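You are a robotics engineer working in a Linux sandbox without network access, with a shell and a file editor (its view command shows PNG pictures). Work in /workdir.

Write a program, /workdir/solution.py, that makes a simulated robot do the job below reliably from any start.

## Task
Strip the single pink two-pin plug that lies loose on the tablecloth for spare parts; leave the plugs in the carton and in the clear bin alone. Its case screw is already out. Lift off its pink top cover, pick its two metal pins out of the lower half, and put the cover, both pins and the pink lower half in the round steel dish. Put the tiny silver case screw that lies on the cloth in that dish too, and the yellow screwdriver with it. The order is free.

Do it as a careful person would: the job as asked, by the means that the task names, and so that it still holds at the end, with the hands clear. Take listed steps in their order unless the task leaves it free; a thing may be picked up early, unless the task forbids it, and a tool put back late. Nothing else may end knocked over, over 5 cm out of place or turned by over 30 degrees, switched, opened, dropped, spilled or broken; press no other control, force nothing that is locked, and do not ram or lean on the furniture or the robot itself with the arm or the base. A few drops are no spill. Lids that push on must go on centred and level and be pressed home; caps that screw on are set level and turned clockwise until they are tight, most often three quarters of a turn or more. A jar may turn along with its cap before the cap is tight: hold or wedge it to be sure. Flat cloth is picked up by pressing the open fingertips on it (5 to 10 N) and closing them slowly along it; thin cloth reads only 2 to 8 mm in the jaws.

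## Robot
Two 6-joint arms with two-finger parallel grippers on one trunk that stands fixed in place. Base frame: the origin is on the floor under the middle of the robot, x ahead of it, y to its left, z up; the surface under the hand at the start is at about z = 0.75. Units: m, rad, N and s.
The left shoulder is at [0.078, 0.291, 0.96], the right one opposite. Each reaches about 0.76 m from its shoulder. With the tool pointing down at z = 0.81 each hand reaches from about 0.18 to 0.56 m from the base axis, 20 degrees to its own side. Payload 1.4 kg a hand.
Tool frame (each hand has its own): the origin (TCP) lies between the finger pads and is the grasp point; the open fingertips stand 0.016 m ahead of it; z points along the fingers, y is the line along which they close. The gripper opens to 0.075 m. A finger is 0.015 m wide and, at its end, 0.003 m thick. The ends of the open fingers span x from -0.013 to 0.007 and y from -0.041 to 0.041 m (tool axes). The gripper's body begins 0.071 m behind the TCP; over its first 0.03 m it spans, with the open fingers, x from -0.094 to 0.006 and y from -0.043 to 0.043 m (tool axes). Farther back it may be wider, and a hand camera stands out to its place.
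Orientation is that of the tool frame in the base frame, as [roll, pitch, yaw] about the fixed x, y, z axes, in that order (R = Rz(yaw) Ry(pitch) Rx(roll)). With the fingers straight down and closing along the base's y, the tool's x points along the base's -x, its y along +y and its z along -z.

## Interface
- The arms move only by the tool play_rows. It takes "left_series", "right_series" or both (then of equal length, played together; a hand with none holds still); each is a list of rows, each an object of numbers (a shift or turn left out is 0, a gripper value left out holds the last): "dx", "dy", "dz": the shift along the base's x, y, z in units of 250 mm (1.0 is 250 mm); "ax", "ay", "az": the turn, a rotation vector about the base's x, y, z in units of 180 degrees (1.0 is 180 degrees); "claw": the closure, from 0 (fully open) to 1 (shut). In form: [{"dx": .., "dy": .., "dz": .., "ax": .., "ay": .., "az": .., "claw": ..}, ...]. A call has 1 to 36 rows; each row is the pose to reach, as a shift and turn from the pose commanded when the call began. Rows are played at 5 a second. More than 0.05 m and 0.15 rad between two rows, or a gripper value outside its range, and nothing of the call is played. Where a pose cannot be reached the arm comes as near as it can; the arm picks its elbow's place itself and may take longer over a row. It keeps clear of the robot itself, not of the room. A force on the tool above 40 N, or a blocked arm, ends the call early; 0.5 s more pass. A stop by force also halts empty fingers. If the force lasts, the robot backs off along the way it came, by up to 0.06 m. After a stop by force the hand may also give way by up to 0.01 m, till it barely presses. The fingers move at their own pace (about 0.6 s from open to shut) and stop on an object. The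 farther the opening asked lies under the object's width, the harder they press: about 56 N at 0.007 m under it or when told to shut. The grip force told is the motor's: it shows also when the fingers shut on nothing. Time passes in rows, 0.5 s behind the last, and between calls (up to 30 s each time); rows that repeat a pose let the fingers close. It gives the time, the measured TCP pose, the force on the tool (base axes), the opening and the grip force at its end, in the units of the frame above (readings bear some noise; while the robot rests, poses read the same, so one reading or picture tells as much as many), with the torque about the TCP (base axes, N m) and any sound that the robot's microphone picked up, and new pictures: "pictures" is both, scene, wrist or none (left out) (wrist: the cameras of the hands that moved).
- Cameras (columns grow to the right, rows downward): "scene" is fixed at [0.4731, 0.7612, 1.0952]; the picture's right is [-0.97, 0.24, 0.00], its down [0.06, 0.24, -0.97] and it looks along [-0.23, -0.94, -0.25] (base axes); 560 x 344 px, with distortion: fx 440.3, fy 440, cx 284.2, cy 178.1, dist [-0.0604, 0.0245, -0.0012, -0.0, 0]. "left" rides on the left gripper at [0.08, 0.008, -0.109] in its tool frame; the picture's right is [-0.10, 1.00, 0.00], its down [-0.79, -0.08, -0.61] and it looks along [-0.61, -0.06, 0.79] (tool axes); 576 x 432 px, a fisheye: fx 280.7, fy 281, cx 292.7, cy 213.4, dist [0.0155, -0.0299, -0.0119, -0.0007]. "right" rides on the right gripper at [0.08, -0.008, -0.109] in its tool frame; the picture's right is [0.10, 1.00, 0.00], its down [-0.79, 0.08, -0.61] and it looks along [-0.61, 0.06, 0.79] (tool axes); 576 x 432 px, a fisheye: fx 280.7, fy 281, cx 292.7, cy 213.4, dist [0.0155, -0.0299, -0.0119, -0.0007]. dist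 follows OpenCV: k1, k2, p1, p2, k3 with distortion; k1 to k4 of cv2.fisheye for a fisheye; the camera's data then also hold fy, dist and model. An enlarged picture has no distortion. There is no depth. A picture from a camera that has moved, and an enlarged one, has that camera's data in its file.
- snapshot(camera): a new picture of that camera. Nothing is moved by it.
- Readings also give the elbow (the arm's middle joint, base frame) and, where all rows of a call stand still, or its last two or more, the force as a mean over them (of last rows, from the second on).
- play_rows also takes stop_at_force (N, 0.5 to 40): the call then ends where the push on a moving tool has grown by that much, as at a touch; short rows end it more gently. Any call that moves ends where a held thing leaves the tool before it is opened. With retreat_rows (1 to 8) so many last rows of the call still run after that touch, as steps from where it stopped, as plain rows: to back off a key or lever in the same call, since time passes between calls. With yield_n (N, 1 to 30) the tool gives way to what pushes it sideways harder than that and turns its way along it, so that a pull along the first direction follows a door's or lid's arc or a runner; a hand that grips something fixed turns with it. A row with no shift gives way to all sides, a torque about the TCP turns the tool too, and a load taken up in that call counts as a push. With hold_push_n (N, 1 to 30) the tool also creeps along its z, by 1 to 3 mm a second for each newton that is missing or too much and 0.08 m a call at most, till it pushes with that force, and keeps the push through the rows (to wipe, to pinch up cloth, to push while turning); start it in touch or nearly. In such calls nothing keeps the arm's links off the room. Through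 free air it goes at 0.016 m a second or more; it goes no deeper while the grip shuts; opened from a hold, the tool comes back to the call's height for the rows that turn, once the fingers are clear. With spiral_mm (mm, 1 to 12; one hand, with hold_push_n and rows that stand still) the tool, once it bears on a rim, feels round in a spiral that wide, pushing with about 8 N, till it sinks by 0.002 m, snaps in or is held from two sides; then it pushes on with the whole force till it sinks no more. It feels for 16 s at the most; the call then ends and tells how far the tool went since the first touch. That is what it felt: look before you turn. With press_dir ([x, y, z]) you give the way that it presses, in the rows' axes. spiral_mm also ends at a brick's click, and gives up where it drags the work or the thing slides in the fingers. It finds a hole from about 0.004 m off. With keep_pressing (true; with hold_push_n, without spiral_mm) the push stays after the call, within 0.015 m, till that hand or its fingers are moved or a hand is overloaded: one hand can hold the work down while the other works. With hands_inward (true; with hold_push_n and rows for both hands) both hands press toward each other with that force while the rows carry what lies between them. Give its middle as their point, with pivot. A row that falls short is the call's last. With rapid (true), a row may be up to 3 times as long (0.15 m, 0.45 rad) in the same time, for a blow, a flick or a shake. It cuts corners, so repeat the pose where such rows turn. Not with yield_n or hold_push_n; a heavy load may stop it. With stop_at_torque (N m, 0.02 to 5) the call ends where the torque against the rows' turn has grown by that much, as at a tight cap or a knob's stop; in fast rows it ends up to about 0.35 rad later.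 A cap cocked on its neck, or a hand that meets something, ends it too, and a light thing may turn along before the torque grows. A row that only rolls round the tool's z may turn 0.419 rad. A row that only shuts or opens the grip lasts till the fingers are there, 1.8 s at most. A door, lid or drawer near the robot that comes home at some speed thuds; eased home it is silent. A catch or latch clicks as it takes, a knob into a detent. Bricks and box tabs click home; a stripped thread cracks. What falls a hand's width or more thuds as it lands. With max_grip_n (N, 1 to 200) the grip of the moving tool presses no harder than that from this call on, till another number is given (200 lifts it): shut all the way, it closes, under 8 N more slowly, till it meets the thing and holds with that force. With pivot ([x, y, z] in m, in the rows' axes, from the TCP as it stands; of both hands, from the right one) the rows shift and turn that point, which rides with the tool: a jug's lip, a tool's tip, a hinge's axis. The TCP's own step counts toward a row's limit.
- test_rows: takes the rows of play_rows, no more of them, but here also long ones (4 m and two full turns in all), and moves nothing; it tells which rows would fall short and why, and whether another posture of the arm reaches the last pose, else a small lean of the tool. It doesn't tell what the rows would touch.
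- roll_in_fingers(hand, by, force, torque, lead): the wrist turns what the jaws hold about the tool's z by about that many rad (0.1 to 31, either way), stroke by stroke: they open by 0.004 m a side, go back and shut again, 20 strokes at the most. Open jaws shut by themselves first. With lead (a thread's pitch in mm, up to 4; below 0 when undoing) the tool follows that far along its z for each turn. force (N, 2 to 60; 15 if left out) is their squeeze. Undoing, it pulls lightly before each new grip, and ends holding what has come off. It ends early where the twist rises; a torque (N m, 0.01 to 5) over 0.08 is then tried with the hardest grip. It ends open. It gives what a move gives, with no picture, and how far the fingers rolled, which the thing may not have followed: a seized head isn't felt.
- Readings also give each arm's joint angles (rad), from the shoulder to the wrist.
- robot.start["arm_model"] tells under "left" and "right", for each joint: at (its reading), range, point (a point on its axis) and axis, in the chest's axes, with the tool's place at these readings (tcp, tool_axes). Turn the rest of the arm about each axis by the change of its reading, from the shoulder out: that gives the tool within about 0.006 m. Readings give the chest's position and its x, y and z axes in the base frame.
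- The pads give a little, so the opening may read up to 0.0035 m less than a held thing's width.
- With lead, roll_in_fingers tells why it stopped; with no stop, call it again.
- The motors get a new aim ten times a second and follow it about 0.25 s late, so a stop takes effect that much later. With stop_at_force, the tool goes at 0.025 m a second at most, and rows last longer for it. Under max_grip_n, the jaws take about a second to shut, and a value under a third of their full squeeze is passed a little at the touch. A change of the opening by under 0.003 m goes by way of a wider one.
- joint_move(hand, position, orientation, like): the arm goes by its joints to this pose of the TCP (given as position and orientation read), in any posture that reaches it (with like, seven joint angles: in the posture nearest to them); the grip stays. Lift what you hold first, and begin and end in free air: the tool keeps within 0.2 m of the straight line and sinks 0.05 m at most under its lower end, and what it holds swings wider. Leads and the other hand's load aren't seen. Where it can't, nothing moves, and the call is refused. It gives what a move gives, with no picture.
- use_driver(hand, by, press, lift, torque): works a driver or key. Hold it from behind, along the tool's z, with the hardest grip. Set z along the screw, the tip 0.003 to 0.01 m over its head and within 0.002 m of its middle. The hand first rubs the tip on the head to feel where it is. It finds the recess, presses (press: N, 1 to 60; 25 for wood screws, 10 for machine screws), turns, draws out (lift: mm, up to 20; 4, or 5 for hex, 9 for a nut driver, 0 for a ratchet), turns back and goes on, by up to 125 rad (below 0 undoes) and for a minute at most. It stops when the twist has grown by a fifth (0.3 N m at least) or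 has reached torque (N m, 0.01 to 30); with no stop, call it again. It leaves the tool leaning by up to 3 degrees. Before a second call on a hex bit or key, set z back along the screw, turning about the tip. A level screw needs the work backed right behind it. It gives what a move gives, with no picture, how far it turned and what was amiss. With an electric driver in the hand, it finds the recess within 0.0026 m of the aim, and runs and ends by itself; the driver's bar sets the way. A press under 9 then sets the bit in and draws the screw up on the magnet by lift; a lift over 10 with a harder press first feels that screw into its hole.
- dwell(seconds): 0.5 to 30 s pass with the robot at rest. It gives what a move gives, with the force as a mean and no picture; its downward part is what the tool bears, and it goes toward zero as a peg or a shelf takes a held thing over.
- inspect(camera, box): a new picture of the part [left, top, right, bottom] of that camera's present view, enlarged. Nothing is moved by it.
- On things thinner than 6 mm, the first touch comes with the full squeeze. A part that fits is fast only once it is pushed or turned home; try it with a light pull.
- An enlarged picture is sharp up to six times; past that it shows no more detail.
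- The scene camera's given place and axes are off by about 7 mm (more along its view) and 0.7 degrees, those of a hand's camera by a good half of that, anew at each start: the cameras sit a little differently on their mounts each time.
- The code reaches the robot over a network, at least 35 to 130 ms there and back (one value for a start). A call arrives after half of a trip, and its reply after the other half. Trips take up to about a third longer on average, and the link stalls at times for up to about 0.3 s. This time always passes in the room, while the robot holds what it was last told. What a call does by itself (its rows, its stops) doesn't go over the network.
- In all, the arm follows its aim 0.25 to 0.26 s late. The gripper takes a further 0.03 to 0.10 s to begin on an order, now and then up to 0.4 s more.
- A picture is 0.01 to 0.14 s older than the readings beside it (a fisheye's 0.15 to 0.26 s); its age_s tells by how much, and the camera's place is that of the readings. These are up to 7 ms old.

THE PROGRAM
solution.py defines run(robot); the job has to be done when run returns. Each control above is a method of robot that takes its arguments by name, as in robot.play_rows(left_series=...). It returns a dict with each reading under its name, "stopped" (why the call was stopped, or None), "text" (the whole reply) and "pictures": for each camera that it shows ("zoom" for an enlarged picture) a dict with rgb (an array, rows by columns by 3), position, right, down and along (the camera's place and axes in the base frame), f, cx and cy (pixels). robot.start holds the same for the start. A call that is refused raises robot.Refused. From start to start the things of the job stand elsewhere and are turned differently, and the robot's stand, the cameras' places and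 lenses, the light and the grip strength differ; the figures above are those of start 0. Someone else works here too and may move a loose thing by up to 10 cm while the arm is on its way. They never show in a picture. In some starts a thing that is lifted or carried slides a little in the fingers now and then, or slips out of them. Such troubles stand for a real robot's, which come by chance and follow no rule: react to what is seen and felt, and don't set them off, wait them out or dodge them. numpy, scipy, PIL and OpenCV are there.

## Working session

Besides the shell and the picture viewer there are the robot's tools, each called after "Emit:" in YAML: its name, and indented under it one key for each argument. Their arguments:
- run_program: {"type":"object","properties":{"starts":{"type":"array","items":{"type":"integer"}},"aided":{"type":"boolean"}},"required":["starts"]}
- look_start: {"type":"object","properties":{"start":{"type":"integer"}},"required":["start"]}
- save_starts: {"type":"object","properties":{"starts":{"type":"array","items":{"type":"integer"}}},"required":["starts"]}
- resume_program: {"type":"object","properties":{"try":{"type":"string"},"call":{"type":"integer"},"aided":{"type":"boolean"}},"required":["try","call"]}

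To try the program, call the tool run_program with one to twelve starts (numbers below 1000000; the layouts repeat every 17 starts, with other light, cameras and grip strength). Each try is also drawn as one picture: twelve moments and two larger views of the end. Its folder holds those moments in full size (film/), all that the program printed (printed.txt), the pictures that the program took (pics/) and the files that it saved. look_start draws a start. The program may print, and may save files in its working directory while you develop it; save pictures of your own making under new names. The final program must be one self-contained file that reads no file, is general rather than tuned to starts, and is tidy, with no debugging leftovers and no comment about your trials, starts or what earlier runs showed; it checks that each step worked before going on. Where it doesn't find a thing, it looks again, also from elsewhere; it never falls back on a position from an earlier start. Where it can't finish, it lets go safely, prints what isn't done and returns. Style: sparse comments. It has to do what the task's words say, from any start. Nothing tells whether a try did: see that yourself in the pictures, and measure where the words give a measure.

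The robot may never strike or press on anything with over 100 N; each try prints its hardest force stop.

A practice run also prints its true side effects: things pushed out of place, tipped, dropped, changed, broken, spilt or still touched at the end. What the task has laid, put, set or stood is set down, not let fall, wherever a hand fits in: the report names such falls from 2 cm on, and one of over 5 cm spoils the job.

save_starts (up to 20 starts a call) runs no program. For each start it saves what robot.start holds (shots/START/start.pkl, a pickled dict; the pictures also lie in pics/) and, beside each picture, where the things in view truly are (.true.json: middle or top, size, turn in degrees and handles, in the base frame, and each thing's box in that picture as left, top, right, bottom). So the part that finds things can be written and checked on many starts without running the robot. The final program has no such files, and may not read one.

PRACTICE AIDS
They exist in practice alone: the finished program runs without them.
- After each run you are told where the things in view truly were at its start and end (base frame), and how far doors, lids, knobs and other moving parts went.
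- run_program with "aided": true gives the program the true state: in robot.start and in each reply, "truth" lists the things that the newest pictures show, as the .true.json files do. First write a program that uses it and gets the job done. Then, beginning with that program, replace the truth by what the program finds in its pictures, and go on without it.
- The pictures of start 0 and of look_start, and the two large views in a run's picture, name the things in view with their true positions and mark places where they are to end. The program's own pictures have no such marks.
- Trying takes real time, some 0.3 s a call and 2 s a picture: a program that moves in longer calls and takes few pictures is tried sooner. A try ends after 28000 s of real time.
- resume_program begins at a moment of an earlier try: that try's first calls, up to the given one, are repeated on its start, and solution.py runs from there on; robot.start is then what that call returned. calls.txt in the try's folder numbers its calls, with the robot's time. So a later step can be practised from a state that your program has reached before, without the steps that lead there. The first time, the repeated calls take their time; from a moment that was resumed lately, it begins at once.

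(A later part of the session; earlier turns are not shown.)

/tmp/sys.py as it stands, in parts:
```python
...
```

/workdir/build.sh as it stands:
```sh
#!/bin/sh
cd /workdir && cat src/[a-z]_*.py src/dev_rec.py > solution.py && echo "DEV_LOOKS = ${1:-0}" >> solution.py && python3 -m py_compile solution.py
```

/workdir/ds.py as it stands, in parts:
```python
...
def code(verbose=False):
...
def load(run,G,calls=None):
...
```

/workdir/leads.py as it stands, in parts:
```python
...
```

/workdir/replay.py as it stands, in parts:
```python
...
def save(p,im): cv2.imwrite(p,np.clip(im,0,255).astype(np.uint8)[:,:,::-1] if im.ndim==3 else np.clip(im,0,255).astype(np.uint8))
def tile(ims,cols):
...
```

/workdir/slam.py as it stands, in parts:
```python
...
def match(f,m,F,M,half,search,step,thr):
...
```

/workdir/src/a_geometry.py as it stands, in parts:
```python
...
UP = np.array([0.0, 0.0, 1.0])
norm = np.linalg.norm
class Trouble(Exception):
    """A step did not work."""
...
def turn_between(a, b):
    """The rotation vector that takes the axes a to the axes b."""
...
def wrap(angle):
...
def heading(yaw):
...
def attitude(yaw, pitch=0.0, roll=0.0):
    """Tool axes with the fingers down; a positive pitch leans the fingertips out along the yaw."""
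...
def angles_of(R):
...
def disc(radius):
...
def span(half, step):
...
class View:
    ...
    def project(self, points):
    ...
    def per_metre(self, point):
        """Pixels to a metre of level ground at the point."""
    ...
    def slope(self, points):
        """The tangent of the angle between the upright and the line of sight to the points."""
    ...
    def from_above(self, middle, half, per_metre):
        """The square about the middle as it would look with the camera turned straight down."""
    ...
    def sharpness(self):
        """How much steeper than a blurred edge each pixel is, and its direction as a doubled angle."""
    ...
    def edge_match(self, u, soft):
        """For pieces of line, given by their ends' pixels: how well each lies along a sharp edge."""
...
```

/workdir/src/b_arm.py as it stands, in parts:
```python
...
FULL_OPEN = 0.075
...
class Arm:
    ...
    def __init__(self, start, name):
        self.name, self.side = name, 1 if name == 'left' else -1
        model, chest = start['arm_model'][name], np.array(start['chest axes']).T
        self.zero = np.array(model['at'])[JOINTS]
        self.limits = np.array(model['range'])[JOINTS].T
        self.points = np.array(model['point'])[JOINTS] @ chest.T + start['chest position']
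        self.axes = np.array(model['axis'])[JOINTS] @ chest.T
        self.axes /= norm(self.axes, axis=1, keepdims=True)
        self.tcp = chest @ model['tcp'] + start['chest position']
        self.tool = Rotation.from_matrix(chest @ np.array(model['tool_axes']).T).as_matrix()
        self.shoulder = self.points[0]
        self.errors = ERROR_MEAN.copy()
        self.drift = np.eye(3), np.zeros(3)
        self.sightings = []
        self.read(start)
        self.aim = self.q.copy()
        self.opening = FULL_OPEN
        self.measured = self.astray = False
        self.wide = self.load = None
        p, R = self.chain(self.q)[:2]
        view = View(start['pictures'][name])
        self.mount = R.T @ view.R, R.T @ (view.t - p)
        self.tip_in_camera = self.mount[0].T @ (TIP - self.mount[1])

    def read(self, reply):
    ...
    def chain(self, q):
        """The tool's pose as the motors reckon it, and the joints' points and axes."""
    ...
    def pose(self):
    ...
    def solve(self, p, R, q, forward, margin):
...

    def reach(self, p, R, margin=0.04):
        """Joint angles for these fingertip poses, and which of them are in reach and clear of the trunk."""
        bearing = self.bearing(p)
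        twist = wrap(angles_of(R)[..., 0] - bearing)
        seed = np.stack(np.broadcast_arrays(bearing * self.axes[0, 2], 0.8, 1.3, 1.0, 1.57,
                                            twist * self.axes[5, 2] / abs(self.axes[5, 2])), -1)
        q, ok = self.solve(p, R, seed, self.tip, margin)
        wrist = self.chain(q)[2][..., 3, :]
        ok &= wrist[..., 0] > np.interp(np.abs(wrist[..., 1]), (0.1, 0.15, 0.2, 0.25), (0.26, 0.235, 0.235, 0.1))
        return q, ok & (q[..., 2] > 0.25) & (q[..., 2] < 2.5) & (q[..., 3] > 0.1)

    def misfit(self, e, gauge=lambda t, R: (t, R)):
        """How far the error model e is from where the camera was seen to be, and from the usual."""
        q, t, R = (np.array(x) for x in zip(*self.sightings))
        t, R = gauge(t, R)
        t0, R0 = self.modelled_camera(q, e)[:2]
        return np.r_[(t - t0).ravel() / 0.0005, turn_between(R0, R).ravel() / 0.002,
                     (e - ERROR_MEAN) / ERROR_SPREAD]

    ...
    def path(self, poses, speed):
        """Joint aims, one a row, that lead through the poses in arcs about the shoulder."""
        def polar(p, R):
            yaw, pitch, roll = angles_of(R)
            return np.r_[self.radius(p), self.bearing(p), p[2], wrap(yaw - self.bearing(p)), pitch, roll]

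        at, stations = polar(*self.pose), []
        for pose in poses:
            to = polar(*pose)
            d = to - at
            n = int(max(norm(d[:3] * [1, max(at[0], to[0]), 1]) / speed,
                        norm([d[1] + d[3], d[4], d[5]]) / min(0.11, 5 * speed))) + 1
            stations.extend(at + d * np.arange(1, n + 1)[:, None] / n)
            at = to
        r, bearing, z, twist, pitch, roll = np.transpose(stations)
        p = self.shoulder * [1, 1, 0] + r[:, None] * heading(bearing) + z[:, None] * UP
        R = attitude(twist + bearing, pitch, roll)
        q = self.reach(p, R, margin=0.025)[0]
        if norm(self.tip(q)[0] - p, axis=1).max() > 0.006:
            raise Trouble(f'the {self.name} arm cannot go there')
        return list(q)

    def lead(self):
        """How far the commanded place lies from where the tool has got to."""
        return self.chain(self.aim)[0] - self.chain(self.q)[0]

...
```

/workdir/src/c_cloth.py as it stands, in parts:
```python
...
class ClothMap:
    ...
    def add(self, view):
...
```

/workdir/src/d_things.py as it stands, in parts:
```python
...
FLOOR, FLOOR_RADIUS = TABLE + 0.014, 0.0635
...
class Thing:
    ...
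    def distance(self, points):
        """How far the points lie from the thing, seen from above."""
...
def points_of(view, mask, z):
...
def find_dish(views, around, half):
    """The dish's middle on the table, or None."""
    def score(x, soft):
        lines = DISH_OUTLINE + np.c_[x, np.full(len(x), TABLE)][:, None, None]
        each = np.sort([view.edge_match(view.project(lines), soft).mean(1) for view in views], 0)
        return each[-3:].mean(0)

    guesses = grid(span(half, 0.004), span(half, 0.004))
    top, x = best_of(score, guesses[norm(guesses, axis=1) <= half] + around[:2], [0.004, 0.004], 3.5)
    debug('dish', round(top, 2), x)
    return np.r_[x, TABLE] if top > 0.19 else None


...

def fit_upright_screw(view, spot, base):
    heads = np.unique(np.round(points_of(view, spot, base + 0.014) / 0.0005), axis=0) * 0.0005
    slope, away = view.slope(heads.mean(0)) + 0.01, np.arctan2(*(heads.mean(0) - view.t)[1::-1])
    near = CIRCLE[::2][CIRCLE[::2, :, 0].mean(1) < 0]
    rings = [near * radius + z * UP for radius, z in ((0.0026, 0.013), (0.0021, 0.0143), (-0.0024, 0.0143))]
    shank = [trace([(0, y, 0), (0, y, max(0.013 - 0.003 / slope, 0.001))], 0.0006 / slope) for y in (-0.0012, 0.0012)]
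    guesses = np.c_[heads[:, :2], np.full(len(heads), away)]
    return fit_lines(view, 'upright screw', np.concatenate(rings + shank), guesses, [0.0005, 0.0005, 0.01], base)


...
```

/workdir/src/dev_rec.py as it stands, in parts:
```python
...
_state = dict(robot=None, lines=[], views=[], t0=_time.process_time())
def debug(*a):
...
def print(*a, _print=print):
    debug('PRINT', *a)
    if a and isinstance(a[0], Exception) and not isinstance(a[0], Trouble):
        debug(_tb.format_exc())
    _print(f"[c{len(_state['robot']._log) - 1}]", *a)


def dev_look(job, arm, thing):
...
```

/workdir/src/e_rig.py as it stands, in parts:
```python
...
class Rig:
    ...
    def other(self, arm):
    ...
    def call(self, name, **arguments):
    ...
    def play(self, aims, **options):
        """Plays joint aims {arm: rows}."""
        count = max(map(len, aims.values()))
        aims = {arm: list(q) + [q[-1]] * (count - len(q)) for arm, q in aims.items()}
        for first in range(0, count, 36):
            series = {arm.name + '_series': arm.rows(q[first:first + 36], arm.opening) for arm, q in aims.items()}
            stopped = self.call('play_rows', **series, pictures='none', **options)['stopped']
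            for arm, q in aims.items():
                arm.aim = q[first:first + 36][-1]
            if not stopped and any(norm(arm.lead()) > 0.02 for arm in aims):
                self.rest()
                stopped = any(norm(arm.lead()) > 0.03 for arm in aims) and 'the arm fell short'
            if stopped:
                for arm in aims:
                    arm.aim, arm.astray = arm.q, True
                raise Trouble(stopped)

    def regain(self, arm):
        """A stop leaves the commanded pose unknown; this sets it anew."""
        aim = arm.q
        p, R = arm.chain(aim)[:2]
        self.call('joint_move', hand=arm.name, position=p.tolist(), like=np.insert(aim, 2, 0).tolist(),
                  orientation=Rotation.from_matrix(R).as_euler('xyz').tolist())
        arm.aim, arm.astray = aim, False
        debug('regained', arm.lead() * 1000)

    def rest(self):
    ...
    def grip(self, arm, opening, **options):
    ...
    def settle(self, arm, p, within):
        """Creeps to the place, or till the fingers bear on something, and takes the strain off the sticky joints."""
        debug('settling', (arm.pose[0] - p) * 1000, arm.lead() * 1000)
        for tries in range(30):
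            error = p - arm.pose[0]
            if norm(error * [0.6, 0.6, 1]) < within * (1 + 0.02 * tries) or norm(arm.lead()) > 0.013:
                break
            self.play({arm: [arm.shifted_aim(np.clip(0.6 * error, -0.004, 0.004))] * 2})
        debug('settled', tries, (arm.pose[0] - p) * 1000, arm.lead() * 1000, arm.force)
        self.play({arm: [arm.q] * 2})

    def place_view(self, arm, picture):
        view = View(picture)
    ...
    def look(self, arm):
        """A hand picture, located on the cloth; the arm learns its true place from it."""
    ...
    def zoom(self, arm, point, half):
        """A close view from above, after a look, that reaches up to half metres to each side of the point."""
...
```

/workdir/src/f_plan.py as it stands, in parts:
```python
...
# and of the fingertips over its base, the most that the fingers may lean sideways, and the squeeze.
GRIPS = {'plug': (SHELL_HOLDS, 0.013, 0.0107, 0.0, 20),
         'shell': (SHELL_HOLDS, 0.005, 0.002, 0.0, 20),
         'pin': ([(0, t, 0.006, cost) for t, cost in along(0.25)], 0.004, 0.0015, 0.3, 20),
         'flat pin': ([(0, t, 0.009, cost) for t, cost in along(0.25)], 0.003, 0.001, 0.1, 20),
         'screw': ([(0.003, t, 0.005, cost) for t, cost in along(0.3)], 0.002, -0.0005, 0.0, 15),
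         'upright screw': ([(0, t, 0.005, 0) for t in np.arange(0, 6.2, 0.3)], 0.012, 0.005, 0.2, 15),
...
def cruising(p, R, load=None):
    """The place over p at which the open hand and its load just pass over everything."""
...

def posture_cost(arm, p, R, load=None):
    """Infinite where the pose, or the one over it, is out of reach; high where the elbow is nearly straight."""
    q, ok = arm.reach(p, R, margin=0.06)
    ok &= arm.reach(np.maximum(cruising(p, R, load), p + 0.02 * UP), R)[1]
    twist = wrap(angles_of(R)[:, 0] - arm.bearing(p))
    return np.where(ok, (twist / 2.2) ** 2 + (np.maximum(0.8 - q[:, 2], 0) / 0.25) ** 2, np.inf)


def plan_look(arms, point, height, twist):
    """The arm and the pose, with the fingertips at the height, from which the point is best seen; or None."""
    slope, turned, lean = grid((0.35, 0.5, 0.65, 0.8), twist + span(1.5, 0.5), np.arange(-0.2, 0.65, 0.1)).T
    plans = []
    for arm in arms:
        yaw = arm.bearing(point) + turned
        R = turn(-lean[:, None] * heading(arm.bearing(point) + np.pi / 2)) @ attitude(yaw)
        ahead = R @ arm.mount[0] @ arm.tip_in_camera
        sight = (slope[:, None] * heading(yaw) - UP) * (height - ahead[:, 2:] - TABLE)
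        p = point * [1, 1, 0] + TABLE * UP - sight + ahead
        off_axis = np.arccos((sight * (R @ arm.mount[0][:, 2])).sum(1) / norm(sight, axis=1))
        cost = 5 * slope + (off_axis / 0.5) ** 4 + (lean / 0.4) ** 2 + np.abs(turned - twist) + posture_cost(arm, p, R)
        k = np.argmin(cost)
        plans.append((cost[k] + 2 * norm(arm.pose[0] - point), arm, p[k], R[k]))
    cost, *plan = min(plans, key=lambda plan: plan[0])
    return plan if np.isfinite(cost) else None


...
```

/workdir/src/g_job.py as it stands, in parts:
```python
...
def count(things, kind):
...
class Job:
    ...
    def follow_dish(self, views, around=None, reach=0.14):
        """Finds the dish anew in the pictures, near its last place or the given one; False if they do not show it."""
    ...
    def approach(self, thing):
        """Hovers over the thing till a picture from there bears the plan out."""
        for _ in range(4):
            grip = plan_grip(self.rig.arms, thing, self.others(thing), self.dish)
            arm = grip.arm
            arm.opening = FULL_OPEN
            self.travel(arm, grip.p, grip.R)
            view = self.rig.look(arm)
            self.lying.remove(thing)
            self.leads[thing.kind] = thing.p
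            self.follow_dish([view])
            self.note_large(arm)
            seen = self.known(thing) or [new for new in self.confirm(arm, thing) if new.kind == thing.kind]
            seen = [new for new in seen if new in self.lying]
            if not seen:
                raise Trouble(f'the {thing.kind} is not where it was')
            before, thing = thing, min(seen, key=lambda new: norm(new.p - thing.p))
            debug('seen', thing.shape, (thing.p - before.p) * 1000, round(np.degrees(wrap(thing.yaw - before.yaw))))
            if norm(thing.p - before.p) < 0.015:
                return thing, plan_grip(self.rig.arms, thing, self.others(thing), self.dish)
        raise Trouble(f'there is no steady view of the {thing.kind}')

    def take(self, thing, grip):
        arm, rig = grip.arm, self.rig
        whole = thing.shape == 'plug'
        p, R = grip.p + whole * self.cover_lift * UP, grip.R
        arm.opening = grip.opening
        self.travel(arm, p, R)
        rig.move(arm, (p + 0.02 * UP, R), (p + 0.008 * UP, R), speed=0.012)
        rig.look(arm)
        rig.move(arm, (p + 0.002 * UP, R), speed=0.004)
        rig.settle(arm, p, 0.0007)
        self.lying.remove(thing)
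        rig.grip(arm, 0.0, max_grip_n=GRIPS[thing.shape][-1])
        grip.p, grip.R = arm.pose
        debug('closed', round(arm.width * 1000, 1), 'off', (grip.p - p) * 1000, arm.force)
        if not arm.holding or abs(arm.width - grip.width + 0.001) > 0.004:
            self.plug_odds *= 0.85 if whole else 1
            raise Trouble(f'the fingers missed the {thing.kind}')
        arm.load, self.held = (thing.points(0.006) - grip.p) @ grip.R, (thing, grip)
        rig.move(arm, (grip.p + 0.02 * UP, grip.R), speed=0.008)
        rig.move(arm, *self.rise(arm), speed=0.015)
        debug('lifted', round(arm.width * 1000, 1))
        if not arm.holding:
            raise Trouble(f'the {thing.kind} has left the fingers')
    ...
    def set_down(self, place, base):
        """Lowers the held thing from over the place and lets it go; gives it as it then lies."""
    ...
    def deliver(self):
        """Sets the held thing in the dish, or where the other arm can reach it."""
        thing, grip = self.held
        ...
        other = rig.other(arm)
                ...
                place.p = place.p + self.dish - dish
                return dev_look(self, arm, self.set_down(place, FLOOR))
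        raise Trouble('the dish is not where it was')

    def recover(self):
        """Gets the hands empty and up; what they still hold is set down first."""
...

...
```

```bash
cd /workdir && python3 - <<'EOF'
import pickle,numpy as np
np.set_printoptions(precision=4,suppress=True,linewidth=200)
log=pickle.load(open('/workdir/runs/018_start126/log.pkl','rb'))['log']
for c in range(786,799):
    n,a,r=log[c]
    if 'left_position' in r: print(c,n,r.get('t'),r['left_position'],r['left_orientation'],r['left_joint angles'],r['left_force'],a if n=='joint_move' else '',[l for l in r['text'].split('\n') if ':' not in l or 'stop' in l][:2])
s=log[795][1]['left_series']; print(np.array([[x[k] for k in('dx','dy','dz','ax','ay','az')] for x in s])[-6:]*[250,250,250,180,180,180])
print(log[786][2].keys())
EOF
grep -h "look left\|look right" runs/018_start12[013-57]/debug.txt | awk '{gsub(/[\[\]]/," "); d=sqrt($(NF-2)^2+$(NF-1)^2+$NF^2); if(d>3.5||$5!="True") print}'; grep -h "closed" runs/018_start12[013-57]/debug.txt | cut -c1-70 | awk '{gsub(/[\[\]]/," "); printf "%s(%.1f %.1f %.1f) ", $4,$6,$7,$8}'
```

```text
786 dwell 1368.4 [0.4976, 0.15, 0.8474] [3.124, -0.038, 2.857] [0.332, 1.19, 0.0, 0.51, 1.48, 1.587, 0.047] [11.4, -4.9, 0.0]  []
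787 dwell 1369.5 [0.4977, 0.15, 0.8475] [3.124, -0.038, 2.857] [0.332, 1.19, 0.0, 0.51, 1.48, 1.587, 0.047] [11.8, -5.2, 0.4]  []
789 play_rows 1374.0 [0.5078, 0.1587, 0.8587] [3.115, -0.014, 2.814] [0.316, 1.248, 0.0, 0.346, 1.56, 1.597, -0.012] [0.3, -0.6, 0.5]  []
790 dwell 1375.0 [0.5086, 0.1585, 0.8506] [3.115, -0.019, 2.814] [0.316, 1.267, 0.0, 0.34, 1.553, 1.597, -0.012] [7.0, -2.4, -1.5]  []
791 dwell 1376.1 [0.5092, 0.1583, 0.8499] [3.115, -0.018, 2.814] [0.316, 1.267, 0.0, 0.342, 1.548, 1.597, -0.012] [5.0, -2.4, -1.0]  []
792 dwell 1377.2 [0.508, 0.1587, 0.8486] [3.116, -0.024, 2.813] [0.316, 1.267, 0.0, 0.349, 1.548, 1.597, -0.012] [5.2, -2.1, -2.3]  []
793 dwell 1378.2 [0.508, 0.1587, 0.8486] [3.116, -0.024, 2.813] [0.316, 1.267, 0.0, 0.351, 1.548, 1.597, -0.012] [6.6, -1.5, -0.3]  []
794 joint_move 1379.0 [0.5107, 0.1573, 0.8548] [3.115, 0.003, 2.814] [0.318, 1.211, 0.0, 0.433, 1.494, 1.597, -0.012] [-10.2, 2.7, -0.2] {'hand': 'left', 'position': [0.5080004077652525, 0.15869985111716678, 0.8486001681515877], 'like': [0.31601562398795596, 1.2660838338100266, 0.0, 0.351284453687472, 1.5478128542690544, 1.5966359413407947, -0.01259368692946528], 'orientation': [3.115999724028913, -0.024001346473202734, 2.812999950213414]} []
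795 play_rows 1383.4 [0.3894, 0.2587, 0.8418] [3.048, -0.07, -2.358] [0.035, 0.559, 0.0, 1.688, 1.011, 1.585, 0.817] [-4.1, -0.5, -0.4]  ['stops so far: 1', 'stopped in row 14 (left hand): the arm was blocked; the commanded pose is now the measured one']
796 joint_move 1384.2 [0.3802, 0.2587, 0.8372] [3.028, -0.087, -2.356] [0.035, 0.557, 0.0, 1.717, 1.009, 1.585, 0.817] [-3.5, 0.3, -1.4] {'hand': 'left', 'position': [0.3894000774367071, 0.25869997977588144, 0.8418000189994344], 'like': [0.03471686169929613, 0.5582253801869804, 0.0, 1.6886571361653744, 1.0107123310423975, 1.5838089366926462, 0.81577231189571], 'orientation': [3.048000185683324, -0.06999915791412503, -2.3580002126409294]} ['stops so far: 1']
797 play_rows 1386.2 [0.3958, 0.2577, 0.8481] [3.056, -0.061, -2.353] [0.037, 0.559, 0.0, 1.658, 1.028, 1.585, 0.824] [-3.3, 0.2, 0.0]  ['stops so far: 1']
798 dwell 1387.2 [0.3958, 0.2577, 0.8481] [3.056, -0.061, -2.353] [0.037, 0.559, 0.0, 1.658, 1.028, 1.585, 0.824] [-2.8, 0.2, 0.8]  ['stops so far: 1']
[[ -88.7135   84.8091   -0.8254    2.7583    2.3523   52.4805]
 [ -99.8679   92.4775   -1.7369    2.8426    2.8128   58.3272]
 [-111.2003   99.7424   -2.6786    2.8725    3.2697   64.1779]
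 [-111.2003   99.7424   -2.6786    2.8725    3.2697   64.1779]
 [-111.2003   99.7424   -2.6786    2.8725    3.2697   64.1779]
 [-111.2003   99.7424   -2.6786    2.8725    3.2697   64.1779]]
dict_keys(['stopped', 'text', 't', 'left_position', 'left_orientation', 'left_force', 'left_mean force', 'left_wrist_torque', 'left_gripper_width', 'left_grip_force', 'left_joint angles', 'left_elbow', 'right_position', 'right_orientation', 'right_force', 'right_mean force', 'right_wrist_torque', 'right_gripper_width', 'right_grip_force', 'right_joint angles', 'right_elbow', 'chest position', 'chest axes', 'truth', 'pictures'])
 c68 p34  look right True  -4.808 -2.574 -0.549 
 c72 p36  look right True  4.155 4.283 0.826 
 c40 p22  look left True  -2.71   4.908 -0.9   
 c59 p37  look left True  -0.131  4.082 -0.319 
 c131 p55  look left True  -3.654  7.777 -1.875 
 c104 p50  look right True  -1.138 -3.328 -0.875 
4.3(-0.5 -2.2 -2.1) 5.3(0.0 -0.4 1.2) 5.4(0.0 -0.4 0.8) 27.0(0.3 -0.8 1.0) 26.7(-0.2 0.1 0.8) 14.8(0.5 -0.6 -1.7) 4.2(0.3 -1.5 -3.0) 5.5(-0.2 -0.0 -0.3) 5.3(1.5 -1.2 2.2) 26.9(-1.0 -0.5 1.5) 27.1(-0.4 -1.6 -0.8) 16.0(0.3 0.8 0.6) 4.1(-1.0 0.3 0.0) 5.6(0.8 -1.2 0.1) 5.3(-0.9 -1.7 -1.8) 27.6(-1.8 -1.5 -1.1) 27.2(-0.1 -0.1 0.0) 27.3(-0.1 -1.4 -1.3) 16.3(-0.2 0.5 0.5) 4.6(-0.2 0.1 -1.2) 5.5(-0.2 -0.5 0.1) 3.9(-1.5 0.2 -0.1) 5.2(-0.8 0.6 -0.1) 4.1(-0.3 -0.4 0.2) 5.0(-0.4 0.2 0.2) 5.3(-0.3 -0.7 0.6) 27.2(0.3 -0.5 0.5) 27.3(-0.1 -1.0 -0.1) 16.3(-0.6 -0.2 0.0) 
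```

```bash
cd /workdir && cat exp_self.py; cat > t12.py <<'EOF'
from ds import *
G=code()
import pickle
for run in sorted(glob.glob('runs/01[5-9]_*')):
    log=pickle.load(open(run+'/log.pkl','rb'))['log']
    st=dict(log[0][2]); st['pictures']={k:dict(v,rgb=np.zeros((432,576,3),np.uint8)) for k,v in st['pictures'].items()}
    arms={n:G['Arm'](st,n) for n in('left','right')}; seen=0; near=(9,)
    for c,(n,a,r) in enumerate(log):
        if n!='play_rows': continue
        for k,arm in arms.items():
            if k+'_series' not in a: continue
            q=np.array(r[k+'_joint angles'])[G['JOINTS']]; p,R,pts,_=arm.chain(q); w=pts[3]
            room=w[0]-np.interp(abs(w[1]),(0.1,0.15,0.2,0.25),(0.26,0.235,0.235,0.1))
            if "robot's body" in r['text']:
                seen+=1
                if seen<3: print(run[-3:],c,k,'BODY tcp',p,'wrist',w,'room',round(room,3),'cam',p+R@arm.mount[1],np.degrees(G['angles_of'](R)).round())
            elif room<near[0]: near=(round(room,3),c,k,p,w,p+R@arm.mount[1])
    if near[0]<0.03: print(run[-3:],'nearest ok',*near)
EOF
python3 t12.py
```

```text
def run(robot):
    rig=Rig(robot); arm=rig.arms[0]; out=[]
    rig.move(rig.arms[1],hand_pose(rig.arms[1],*PARK))
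    rig.move(arm,(np.array([0.40,0.2,0.85]),attitude(0.0,0.0)))
    for x in (0.2,0.24,0.28):
      for y in (-0.1,0.0,0.1,0.2,0.3,0.4):
        for z in (0.752,0.82):
          for tw,pitch in ((0,0),(0,0.3),(0,-0.25),(1.2,0),(-1.2,0)):
            p=np.array([x,y,z]); R=attitude(arm.bearing(p)+tw,pitch); q,ok=arm.reach(p,R)
            if not ok: continue
            r=robot.test_rows(left_series=arm.rows([q],0.075))
            out.append(((x,y,z,tw,pitch),q,{k:v for k,v in r.items() if k!='pictures'}))
    _pickle.dump(out,open('self.pkl','wb'))
106 nearest ok 0.009 122 left [0.221 0.062 0.882] [ 0.269 -0.014  1.109] [0.19  0.111 1.006]
116 nearest ok 0.025 97 left [0.229 0.055 0.878] [ 0.285 -0.018  1.104] [0.205 0.108 1.003]
121 nearest ok -0.0 103 right [0.246 0.235 0.786] [0.235 0.18  1.024] [0.247 0.118 0.853]
123 nearest ok 0.018 56 right [0.258 0.055 0.85 ] [0.278 0.085 1.091] [ 0.227 -0.023  0.956]
126 85 left BODY tcp [0.235 0.117 0.777] wrist [0.243 0.131 1.021] room -0.001 cam [0.175 0.199 0.868] [-44.  11.  -5.]
126 86 left BODY tcp [0.235 0.117 0.777] wrist [0.243 0.131 1.021] room -0.001 cam [0.175 0.199 0.868] [-44.  11.  -5.]
126 nearest ok -0.007 90 left [0.231 0.11  0.853] [0.243 0.121 1.097] [0.172 0.191 0.946]
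```

```bash
cd /workdir && python3 - <<'EOF'
def edit(p,*pairs):
    s=open(p).read()
    for a,b in pairs:
        if isinstance(a,tuple):
            i=s.index(a[0]); j=s.index(a[1],i); s=s[:i]+b+s[j:]
        else:
            assert s.count(a)==1,(p,s.count(a),a); s=s.replace(a,b)
    open(p,'w').write(s)
open('ed.py','w').write('''def edit(p,*pairs):
    p='/workdir/src/'+p; s=open(p).read()
    for a,b in pairs:
        if isinstance(a,tuple):
            i=s.index(a[0]); j=s.index(a[1],i) if a[1] else len(s); s=s[:i]+b+s[j:]
        else:
            assert s.count(a)==1,(p,s.count(a),a); s=s.replace(a,b)
    open(p,'w').write(s)
''')
edit('src/b_arm.py',
(("    def reach(self","    def misfit"),'''    def reach(self, p, R):
        """Joint angles for these fingertip poses, and the room left there: 1 is ample, under 0 is out of reach."""
        bearing = self.bearing(p)
        twist = wrap(angles_of(R)[..., 0] - bearing)
        seed = np.stack(np.broadcast_arrays(bearing * self.axes[0, 2], 0.8, 1.3, 1.0, 1.57,
                                            twist * self.axes[5, 2] / abs(self.axes[5, 2])), -1)
        q, ok = self.solve(p, R, seed, self.tip, margin=0.02)
        wrist = self.chain(q)[2][..., 3, :]
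        trunk = np.interp(np.abs(wrist[..., 1]), (0.1, 0.15, 0.2, 0.25), (0.26, 0.235, 0.235, 0.1))
        to_limits = np.minimum(q - self.limits[0], self.limits[1] - q).min(-1)
        room = np.min([(wrist[..., 0] - trunk) / 0.04, (q[..., 2] - 0.3) / 0.5, (2.6 - q[..., 2]) / 0.3,
                       (q[..., 3] - 0.1) / 0.1, (to_limits - 0.02) / 0.16], 0)
        return q, np.where(ok, np.minimum(room, 1), -1)

'''),
(("        r, bearing, z, twist, pitch, roll = np.transpose(stations)","    def lead"),'''        aims = [self.aim]
        for r, bearing, z, twist, pitch, roll in stations:
            for detours in (np.zeros(1), span(0.1, 0.003)):
                p = self.shoulder * [1, 1, 0] + (r + detours)[:, None] * heading(bearing) + z * UP
                q, room = self.reach(p, np.tile(attitude(twist + bearing, pitch, roll), (len(p), 1, 1)))
                if room.max() > 0.1:
                    break
            q = q[np.argmin(np.abs(detours) + 0.05 * (room <= 0.1) + 0.1 * (room < 0))]
            (p0, p1), (R0, R1) = self.chain(np.array([aims[-1], q]))[:2]
            if norm(p1 - p0) > 0.2:
                raise Trouble(f'the {self.name} arm cannot go there')
            n = int(max(norm(p1 - p0) / 0.046, norm(turn_between(R0, R1)) / 0.135)) + 1
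            aims.extend(np.linspace(aims[-1], q, n + 1)[1:])
        return aims[1:]

'''),
("        self.opening = FULL_OPEN\n","        self.opening, self.least_room = FULL_OPEN, 0.25\n"),
('''"""Joint aims, one a row, that lead through the poses in arcs about the shoulder."""''','''"""Joint aims, one a row, that lead through the poses in arcs about the shoulder, kept within reach."""'''))
edit('src/f_plan.py',
(("def posture_cost","def plan_look"),'''def posture_cost(arm, p, R, load=None):
    """Infinite where the pose, or the one over it, is out of reach; high where it nearly is."""
    over = np.maximum(cruising(p, R, load) - 0.015 * UP, p + 0.01 * UP)
    room = np.minimum(arm.reach(p, R)[1], arm.reach(over, R)[1] + 0.15)
    twist = wrap(angles_of(R)[:, 0] - arm.bearing(p))
    return np.where(room > arm.least_room, (twist / 2.2) ** 2 + 6 * (1 - room) ** 2, np.inf)


'''),
("0.013, 0.0107, 0.0, 20","0.0135, 0.0117, 0.0, 20"))
edit('src/e_rig.py',
(("            stopped = self.call('play_rows'","    def regain"),'''            reply = self.call('play_rows', **series, pictures='none', **options)
            for arm, q in aims.items():
                arm.aim = q[first:first + 36][-1]
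            short = 'out of reach' in reply['text']
            if not reply['stopped'] and not short and any(norm(arm.lead()) > 0.02 for arm in aims):
                self.rest()
                short = any(norm(arm.lead()) > 0.03 for arm in aims)
            if reply['stopped'] or short:
                for arm in aims:
                    arm.aim, arm.astray = arm.q, True
                    arm.least_room = min(arm.least_room + 0.1 * short, 0.55)
                raise Trouble(reply['stopped'] or 'the arm fell short')

'''),
("        self.play({arm: [arm.q] * 2})\n","        self.play({arm: [arm.q] * 2})\n        return norm(error) < 0.003\n"),
('''"""Creeps to the place, or till the fingers bear on something, and takes the strain off the sticky joints."""''',
 '''"""Creeps to the place and takes the strain off the sticky joints; False if something is in the way."""'''))
edit('src/d_things.py',
("""        each = np.sort([view.edge_match(view.project(lines), soft).mean(1) for view in views], 0)
        return each[-3:].mean(0)
""","""        each = [view.edge_match(view.project(lines), soft) * (view.slope(lines[:, :, 0]) < 2) for view in views]
        return np.sort(np.mean(each, 2), 0)[-3:].mean(0)
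"""),("top > 0.19","top > 0.26"))
edit('src/g_job.py',
(("        rig.settle(arm, p, 0.0007)","        if not arm.holding or abs"),'''        self.lying.remove(thing)
        jump = 0.0
        for _ in range(3):
            if arm.opening == 0:
                rig.grip(arm, grip.opening)
            if not rig.settle(arm, p - 0.7 * jump * UP, 0.0007):
                arm.astray = True
                raise Trouble(f'the fingers do not get to the {thing.kind}')
            before = arm.pose[0]
            rig.grip(arm, 0.0, max_grip_n=GRIPS[thing.shape][-1])
            grip.p, grip.R = arm.pose
            jump = grip.p[2] - before[2]
            debug('closed', round(arm.width * 1000, 1), 'off', (grip.p - p) * 1000, arm.force)
            if not whole or abs(grip.p[2] - p[2]) < 0.0014:
                break
'''))
EOF
cat > e11.py <<'EOF'
from ds import *
import re
G=code(); Th=G['Thing']; ims=[]
for run in sorted(glob.glob('runs/017_*')+glob.glob('runs/018_*')):
    L=[re.match(r'\[c(\d+) p\d+\] dev ([a-z ]+) \[(.*)\] (\S+)',l) for l in open(run+'/debug.txt')]
    L=[(int(m[1]),m[2],np.array(m[3].split(),float),float(m[4])) for m in L if m]; L=[l for l in L if l[2][2]>0.76]
    if not L: continue
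    d,views=load(run,G,{l[0] for l in L}); out=[]; prev=[]
    for (c,shape,p,yaw),v in zip(L,views):
        t=Th(shape,p,np.float64(yaw),base=p[2]); a=v.from_above(p+[0,0,.004],0.04,np.clip(v.per_metre(p),2500,6000))
        mm=a.per_metre(p)*1e-3; sh=a.sharpness()[0]*cv2.erode(a.clear,G['disc'](2))
        r=[]
        for thr in (0.15,0.3):
            pts=G['points_of'](a,sh>thr,p[2]+.004); near=t.distance(pts)<0.01
            far=~near
            for o in prev: near&=o.distance(pts)>0.004; far&=o.distance(pts)>0.015
            far&=np.linalg.norm((pts-d['dish'])[:,:2],axis=1)<0.05
            r.append(f'{near.sum()/mm**2:.0f}/{far.sum()/mm**2:.0f}')
        out.append(shape.split()[-1][:6]+' '+' '.join(r)); prev.append(t)
        if shape=='upright screw': ims.append(cv2.resize(a.rgb,(200,200)))
    print(run[-3:],' | '.join(out))
save('/tmp/pv.png',tile(ims,4))
EOF
python3 e11.py
```

```text
rt0 screw 44/0 33/0 | pin 122/11 78/4 | pin 103/5 56/1 | shell 206/6 96/2 | shell 390/0 252/0 | screwd 138/14 76/8
120 screw 51/1 36/0 | pin 87/0 60/0 | pin 97/0 60/0 | shell 198/0 110/0 | shell 339/0 225/0 | screwd 189/0 116/0
121 screw 48/1 34/0 | pin 83/0 59/0 | pin 84/0 54/0 | shell 192/0 82/0 | shell 337/0 220/0 | screwd 157/0 91/0
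122 screw 38/0 28/0 | pin 84/3 63/0 | screwd 270/5 155/3
123 screw 39/0 30/0 | pin 83/0 57/0 | pin 83/0 57/0 | shell 164/0 91/0 | shell 358/0 250/0 | screwd 234/0 161/0
124 screw 48/9 31/7
125 screw 44/9 32/5
127 screw 30/0 23/0 | pin 76/0 56/0 | pin 85/0 60/0 | shell 148/0 80/0 | shell 412/0 287/0 | screwd 233/0 160/0
```

```bash
cd /workdir && python3 - <<'EOF'
from ed import edit
edit('d_things.py',("def fit_upright_screw",'''def lies_there(view, thing, others):
    """Whether a close view from above shows sharp edges at the thing's place that are not the others'."""
    points = points_of(view, view.sharpness()[0] * cv2.erode(view.clear, disc(2)) > 0.25, thing.p[2] + 0.004)[::3]
    own = np.all([thing.distance(points) < 0.014] + [other.distance(points) > 0.004 for other in others], 0)
    debug('lies there', round(3 * own.sum() / view.per_metre(thing.p) ** 2 * 1e6))
    return 3 * own.sum() / view.per_metre(thing.p) ** 2 > 12e-6


def fit_upright_screw'''))
edit('g_job.py',
("""                return dev_look(self, arm, self.set_down(place, FLOOR))
""","""                return self.check_stored(arm, self.set_down(place, FLOOR))
"""),
("    def recover(self):",'''    def check_stored(self, arm, thing):
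        self.follow_dish([self.rig.look(arm)])
        if not lies_there(self.rig.zoom(arm, thing.p + 0.004 * UP, 0.04), thing, self.stored[:-1]):
            self.leads[thing.kind], self.fallen = thing.p, self.stored.pop()
            raise Trouble(f'the {thing.kind} is not to be seen in the dish')

    def recover(self):'''))
edit('dev_rec.py',("""    _print(f"[c{len(_state['robot']._log) - 1}]", *a)""","""    if _state.get('last') != str(a):
        _print(f"[c{len(_state['robot']._log) - 1}]", *[str(x)[:150] for x in a])
    _state['last'] = str(a)"""))
EOF
./build.sh 0; for r in runs/015_* runs/016_* runs/018_start12[0-57]; do python3 moves.py $r 'steel parts dish' 'yellow screwdriver' 'plug cover' 'case screw' | awk -v r=${r: -3} '{print r, $0}' | grep "0.7[56][0-9]*\] ->" | head -40 | python3 -c "
import sys
seen=set()
for l in sys.stdin:
    k=l.split(' between')[0]
    if k not in seen and (int(l[:3])<119): print(l.strip()[:130])
    seen.add(k)"; python3 moves.py $r; done
```

```text
(no output)
```

Emit:
run_program:
  starts: [128,129,130,131,132,133,134,135,139,141,142,143]
  aided: true

```text
start 128: the program ran to its end; ended at 657 s after 261 calls; force stops 0; side effects: none; picture: runs/019_start128/film.png
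truly, at the start (base frame, m): plug cover middle [0.436, 0.0, 0.762], turned -90.0 degrees; parts dish top [0.384, -0.211, 0.764], turned 156.0 degrees; plug pin middle [0.383, 0.052, 0.754], turned 148.0 degrees; plug pin middle [0.358, 0.097, 0.754], turned 84.0 degrees; upper-row plug middle [0.436, 0.0, 0.754], turned -90.0 degrees; yellow screwdriver middle [0.502, 0.224, 0.759], turned 8.0 degrees; steel parts dish middle [0.384, -0.211, 0.771], turned 156.0 degrees
truly, at the end (base frame, m): plug cover middle [0.416, -0.208, 0.768], turned -148.0 degrees; parts dish top [0.384, -0.211, 0.764], turned 156.0 degrees; plug pin middle [0.348, -0.206, 0.768], turned 134.0 degrees; plug pin middle [0.396, -0.174, 0.768], turned 94.0 degrees; upper-row plug middle [0.362, -0.238, 0.768], turned -148.0 degrees; case screw middle [0.379, -0.218, 0.766], turned 122.0 degrees; yellow screwdriver middle [0.399, -0.219, 0.784], turned -51.0 degrees; terminal screw middle [0.356, -0.199, 0.772], turned to 0.0 degrees (shut 720.0, open 0.0); steel parts dish middle [0.384, -0.211, 0.771], turned 156.0 degrees; terminal screw middle [0.406, -0.173, 0.772], turned to 0.0 degrees (shut 720.0, open 0.0)
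truly, parts that move: terminal screw turns from 720 (shut) to 0 (open) degrees: 0 at the start, 0 to 0 on the way, 0 at the end; carton lock tab turns from 0 (shut) to 120 (open) degrees: 165 at the start, 165 to 165 on the way, 165 at the end; wide carton flap turns from 0 (shut) to 120 (open) degrees: 214 at the start, 214 to 214 on the way, 214 at the end; previous channel key slides from 0 (shut) to 1 (open) mm: -0 at the start, -0 to -0 on the way, -0 at the end; next channel key slides from 0 (shut) to 1 (open) mm: -0 at the start, -0 to -0 on the way, -0 at the end; volume down key slides from 0 (shut) to 1 (open) mm: -0 at the start, -0 to -0 on the way, -0 at the end; volume up key slides from 0 (shut) to 1 (open) mm: -0 at the start, -0 to -0 on the way, -0 at the end; terminal screw turns from 720 (shut) to 0 (open) degrees: 0 at the start, 0 to 0 on the way, 0 at the end
[c261] stored ['screw', 'pin', 'pin', 'shell', 'shell', 'screwdriver']

start 129: the program did not end by itself; ended at 103 s after 46 calls; force stops 0; side effects: none; picture: runs/019_start129/film.png
truly, at the start (base frame, m): plug cover middle [0.488, -0.05, 0.762], turned -90.0 degrees; parts dish top [0.388, -0.222, 0.764], turned -56.0 degrees; plug pin middle [0.439, -0.045, 0.754], turned -160.0 degrees; plug pin middle [0.376, -0.062, 0.754], turned -129.0 degrees; upper-row plug middle [0.488, -0.05, 0.754], turned -90.0 degrees; yellow screwdriver middle [0.583, 0.181, 0.759], turned -4.0 degrees; steel parts dish middle [0.388, -0.222, 0.771], turned -56.0 degrees
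truly, at the end (base frame, m): plug cover middle [0.488, -0.05, 0.762], turned -90.0 degrees; parts dish top [0.388, -0.222, 0.764], turned -56.0 degrees; plug pin middle [0.439, -0.045, 0.754], turned -160.0 degrees; plug pin middle [0.376, -0.062, 0.754], turned -129.0 degrees; upper-row plug middle [0.488, -0.05, 0.754], turned -90.0 degrees; case screw middle [0.392, 0.089, 0.757], turned 63.0 degrees; yellow screwdriver middle [0.583, 0.181, 0.759], turned -4.0 degrees; terminal screw middle [0.435, -0.036, 0.758], turned to 0.0 degrees (shut 720.0, open 0.0); terminal screw middle [0.368, -0.056, 0.758], turned to 0.0 degrees (shut 720.0, open 0.0); steel parts dish middle [0.388, -0.222, 0.771], turned -56.0 degrees; socket box middle [0.7, -0.242, 0.769], turned -62.0 degrees; previous channel key middle [0.583, 0.407, 0.772], slid to -0.0 (shut 0.0, open 0.001); remote control middle [0.578, 0.42, 0.761], turned -92.0 degrees; volume down key middle [0.584, 0.433, 0.772], slid to -0.0 (shut 0.0, open 0.001); next channel key middle [0.596, 0.407, 0.772], slid to -0.0 (shut 0.0, open 0.001); volume up key middle [0.597, 0.433, 0.772], slid to -0.0 (shut 0.0, open 0.001)
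truly, parts that move: terminal screw turns from 720 (shut) to 0 (open) degrees: 0 at the start, 0 to 0 on the way, 0 at the end; wide carton flap turns from 0 (shut) to 120 (open) degrees: 214 at the start, 214 to 214 on the way, 214 at the end; carton lock tab turns from 0 (shut) to 120 (open) degrees: 165 at the start, 165 to 165 on the way, 165 at the end; terminal screw turns from 720 (shut) to 0 (open) degrees: 0 at the start, 0 to 0 on the way, 0 at the end; terminal screw turns from 720 (shut) to 0 (open) degrees: 0 at the start, 0 to 0 on the way, 0 at the end; previous channel key slides from 0 (shut) to 1 (open) mm: -0 at the start, -0 to -0 on the way, -0 at the end; next channel key slides from 0 (shut) to 1 (open) mm: -0 at the start, -0 to -0 on the way, -0 at the end; volume down key slides from 0 (shut) to 1 (open) mm: -0 at the start, -0 to -0 on the way, -0 at the end

start 130: the program ran to its end; ended at 783 s after 309 calls; force stops 0; side effects: none; picture: runs/019_start130/film.png
truly, at the start (base frame, m): plug cover middle [0.424, 0.05, 0.762], turned -90.0 degrees; parts dish top [0.354, -0.19, 0.764], turned 128.0 degrees; plug pin middle [0.515, 0.124, 0.754], turned 47.0 degrees; plug pin middle [0.473, 0.019, 0.754], turned 101.0 degrees; upper-row plug middle [0.424, 0.05, 0.754], turned -90.0 degrees; yellow screwdriver middle [0.608, 0.169, 0.759], turned -4.0 degrees; steel parts dish middle [0.354, -0.19, 0.771], turned 128.0 degrees
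truly, at the end (base frame, m): plug cover middle [0.385, -0.184, 0.768], turned -151.0 degrees; parts dish top [0.354, -0.19, 0.764], turned 128.0 degrees; plug pin middle [0.318, -0.179, 0.768], turned 33.0 degrees; plug pin middle [0.357, -0.157, 0.768], turned 113.0 degrees; upper-row plug middle [0.334, -0.218, 0.768], turned -146.0 degrees; case screw middle [0.351, -0.203, 0.766], turned 172.0 degrees; yellow screwdriver middle [0.369, -0.195, 0.785], turned -55.0 degrees; terminal screw middle [0.323, -0.187, 0.772], turned to 0.0 degrees (shut 720.0, open 0.0); steel parts dish middle [0.354, -0.19, 0.771], turned 128.0 degrees; terminal screw middle [0.366, -0.152, 0.773], turned to 0.0 degrees (shut 720.0, open 0.0); remote control middle [0.629, 0.52, 0.761], turned -92.0 degrees
truly, parts that move: terminal screw turns from 720 (shut) to 0 (open) degrees: 0 at the start, 0 to 0 on the way, 0 at the end; carton lock tab turns from 0 (shut) to 120 (open) degrees: 165 at the start, 165 to 165 on the way, 165 at the end; wide carton flap turns from 0 (shut) to 120 (open) degrees: 214 at the start, 214 to 214 on the way, 214 at the end; narrow carton flap turns from 0 (shut) to 120 (open) degrees: 103 at the start, 103 to 103 on the way, 103 at the end; previous channel key slides from 0 (shut) to 1 (open) mm: -0 at the start, -0 to -0 on the way, -0 at the end; next channel key slides from 0 (shut) to 1 (open) mm: -0 at the start, -0 to -0 on the way, -0 at the end; volume down key slides from 0 (shut) to 1 (open) mm: -0 at the start, -0 to -0 on the way, -0 at the end; volume up key slides from 0 (shut) to 1 (open) mm: -0 at the start, -0 to -0 on the way, -0 at the end
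[c309] stored ['screw', 'pin', 'pin', 'shell', 'shell', 'screwdriver']

start 131: the simulator could not run this start; take another

start 132: the simulator could not run this start; take another

start 133: the simulator could not run this start; take another

start 134: the simulator could not run this start; take another

start 135: the simulator could not run this start; take another

start 139: the simulator could not run this start; take another

start 141: the program ran to its end; ended at 747 s after 288 calls; force stops 0; side effects: none; picture: runs/019_start141/film.png
truly, at the start (base frame, m): plug cover middle [0.449, 0.032, 0.762], turned -90.0 degrees; parts dish top [0.508, -0.102, 0.764], turned 102.0 degrees; plug pin middle [0.428, 0.089, 0.754], turned 57.0 degrees; upper-row plug middle [0.449, 0.032, 0.754], turned -90.0 degrees; yellow screwdriver middle [0.361, 0.229, 0.759], turned 49.0 degrees; steel parts dish middle [0.508, -0.102, 0.771], turned 102.0 degrees
truly, at the end (base frame, m): plug cover middle [0.495, -0.133, 0.768], turned -129.0 degrees; parts dish top [0.508, -0.102, 0.764], turned 102.0 degrees; plug pin middle [0.476, -0.097, 0.766], turned -86.0 degrees; plug pin middle [0.504, -0.07, 0.768], turned 111.0 degrees; upper-row plug middle [0.538, -0.091, 0.768], turned -132.0 degrees; case screw middle [0.518, -0.099, 0.766], turned -76.0 degrees; yellow screwdriver middle [0.514, -0.116, 0.784], turned -47.0 degrees; remote control middle [0.579, 0.47, 0.761], turned -92.0 degrees; terminal screw middle [0.48, -0.107, 0.767], turned to -0.0 degrees (shut 720.0, open 0.0); hex nut middle [0.445, 0.028, 0.751], turned -89.0 degrees
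truly, parts that move: terminal screw turns from 720 (shut) to 0 (open) degrees: 0 at the start, 0 to 0 on the way, 0 at the end; terminal screw turns from 720 (shut) to 0 (open) degrees: 0 at the start, 0 to 0 on the way, 0 at the end; terminal screw turns from 720 (shut) to 0 (open) degrees: 0 at the start, 0 to 0.1 on the way, -0 at the end; wide carton flap turns from 0 (shut) to 120 (open) degrees: 214 at the start, 214 to 214 on the way, 214 at the end; carton lock tab turns from 0 (shut) to 120 (open) degrees: 165 at the start, 165 to 165 on the way, 165 at the end; previous channel key slides from 0 (shut) to 1 (open) mm: -0 at the start, -0 to -0 on the way, -0 at the end; next channel key slides from 0 (shut) to 1 (open) mm: -0 at the start, -0 to -0 on the way, -0 at the end; volume down key slides from 0 (shut) to 1 (open) mm: -0 at the start, -0 to -0 on the way, -0 at the end
[c288] stored ['screw', 'pin', 'pin', 'shell', 'shell', 'screwdriver']

start 142: the program ran to its end; ended at 764 s after 279 calls; force stops 0; side effects: none; picture: runs/019_start142/film.png
truly, at the start (base frame, m): plug cover middle [0.499, -0.043, 0.762], turned -90.0 degrees; parts dish top [0.386, -0.281, 0.764], turned 53.0 degrees; plug pin middle [0.527, -0.118, 0.754], turned 29.0 degrees; plug pin middle [0.451, 0.008, 0.754], turned -89.0 degrees; upper-row plug middle [0.499, -0.043, 0.754], turned -90.0 degrees; yellow screwdriver middle [0.488, 0.219, 0.759], turned 55.0 degrees; steel parts dish middle [0.386, -0.281, 0.771], turned 53.0 degrees
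truly, at the end (base frame, m): plug cover middle [0.399, -0.251, 0.768], turned -85.0 degrees; parts dish top [0.386, -0.281, 0.764], turned 53.0 degrees; plug pin middle [0.353, -0.287, 0.768], turned -118.0 degrees; plug pin middle [0.359, -0.262, 0.768], turned -99.0 degrees; upper-row plug middle [0.401, -0.309, 0.768], turned -88.0 degrees; case screw middle [0.389, -0.273, 0.766], turned 5.0 degrees; yellow screwdriver middle [0.384, -0.268, 0.784], turned 54.0 degrees; terminal screw middle [0.345, -0.282, 0.772], turned to 0.0 degrees (shut 720.0, open 0.0); terminal screw middle [0.349, -0.261, 0.772], turned to 0.0 degrees (shut 720.0, open 0.0); steel parts dish middle [0.386, -0.281, 0.771], turned 53.0 degrees
truly, parts that move: terminal screw turns from 720 (shut) to 0 (open) degrees: 0 at the start, 0 to 0 on the way, 0 at the end; previous channel key slides from 0 (shut) to 1 (open) mm: -0 at the start, -0 to -0 on the way, -0 at the end; terminal screw turns from 720 (shut) to 0 (open) degrees: 0 at the start, 0 to 0 on the way, 0 at the end; terminal screw turns from 720 (shut) to 0 (open) degrees: 0 at the start, 0 to 0 on the way, 0 at the end; carton lock tab turns from 0 (shut) to 120 (open) degrees: 165 at the start, 165 to 165 on the way, 165 at the end; wide carton flap turns from 0 (shut) to 120 (open) degrees: 214 at the start, 214 to 214 on the way, 214 at the end; next channel key slides from 0 (shut) to 1 (open) mm: -0 at the start, -0 to -0 on the way, -0 at the end; red wire turns from -90 (shut) to 90 (open) degrees: -0 at the start, -0 to -0 on the way, -0 at the end
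[c279] stored ['screw', 'pin', 'pin', 'shell', 'shell', 'screwdriver']

start 143: the program ran to its end; ended at 689 s after 271 calls; force stops 0; side effects: none; picture: runs/019_start143/film.png
truly, at the start (base frame, m): plug cover middle [0.38, 0.254, 0.762], turned -45.0 degrees; parts dish top [0.452, 0.013, 0.764], turned -27.0 degrees; plug pin middle [0.463, 0.388, 0.754], turned 66.0 degrees; plug pin middle [0.38, 0.34, 0.754], turned -174.0 degrees; upper-row plug middle [0.38, 0.254, 0.754], turned -45.0 degrees; yellow screwdriver middle [0.282, 0.441, 0.759], turned -100.0 degrees; steel parts dish middle [0.452, 0.013, 0.771], turned -27.0 degrees; previous channel key middle [0.124, 0.7, 0.772], slid to -0.0 (shut 0.0, open 0.001); next channel key middle [0.134, 0.709, 0.772], slid to -0.0 (shut 0.0, open 0.001)
truly, at the end (base frame, m): plug cover middle [0.481, 0.027, 0.768], turned -128.0 degrees; parts dish top [0.452, 0.013, 0.764], turned -27.0 degrees; plug pin middle [0.408, 0.025, 0.768], turned 37.0 degrees; plug pin middle [0.443, 0.046, 0.768], turned 92.0 degrees; upper-row plug middle [0.454, -0.023, 0.768], turned -129.0 degrees; yellow screwdriver middle [0.46, 0.03, 0.784], turned 43.0 degrees; hex nut middle [0.378, 0.256, 0.751], turned -45.0 degrees; remote control middle [0.112, 0.706, 0.761], turned -47.0 degrees
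truly, parts that move: previous channel key slides from 0 (shut) to 1 (open) mm: -0 at the start, -0 to -0 on the way, -0 at the end; next channel key slides from 0 (shut) to 1 (open) mm: -0 at the start, -0 to -0 on the way, -0 at the end; terminal screw turns from 720 (shut) to 0 (open) degrees: 0 at the start, 0 to 0 on the way, 0 at the end; terminal screw turns from 720 (shut) to 0 (open) degrees: 0 at the start, 0 to 0 on the way, 0 at the end; red wire root turns from -90 (shut) to 90 (open) degrees: -0 at the start, -0 to -0 on the way, -0 at the end; white wire root turns from -90 (shut) to 90 (open) degrees: 0 at the start, 0 to 0 on the way, 0 at the end; red wire turns from -90 (shut) to 90 (open) degrees: -0 at the start, -0 to -0 on the way, -0 at the end; white wire turns from -90 (shut) to 90 (open) degrees: -0 at the start, -0 to -0 on the way, -0 at the end
[c271] stored ['screw', 'pin', 'pin', 'shell', 'shell', 'screwdriver']
```

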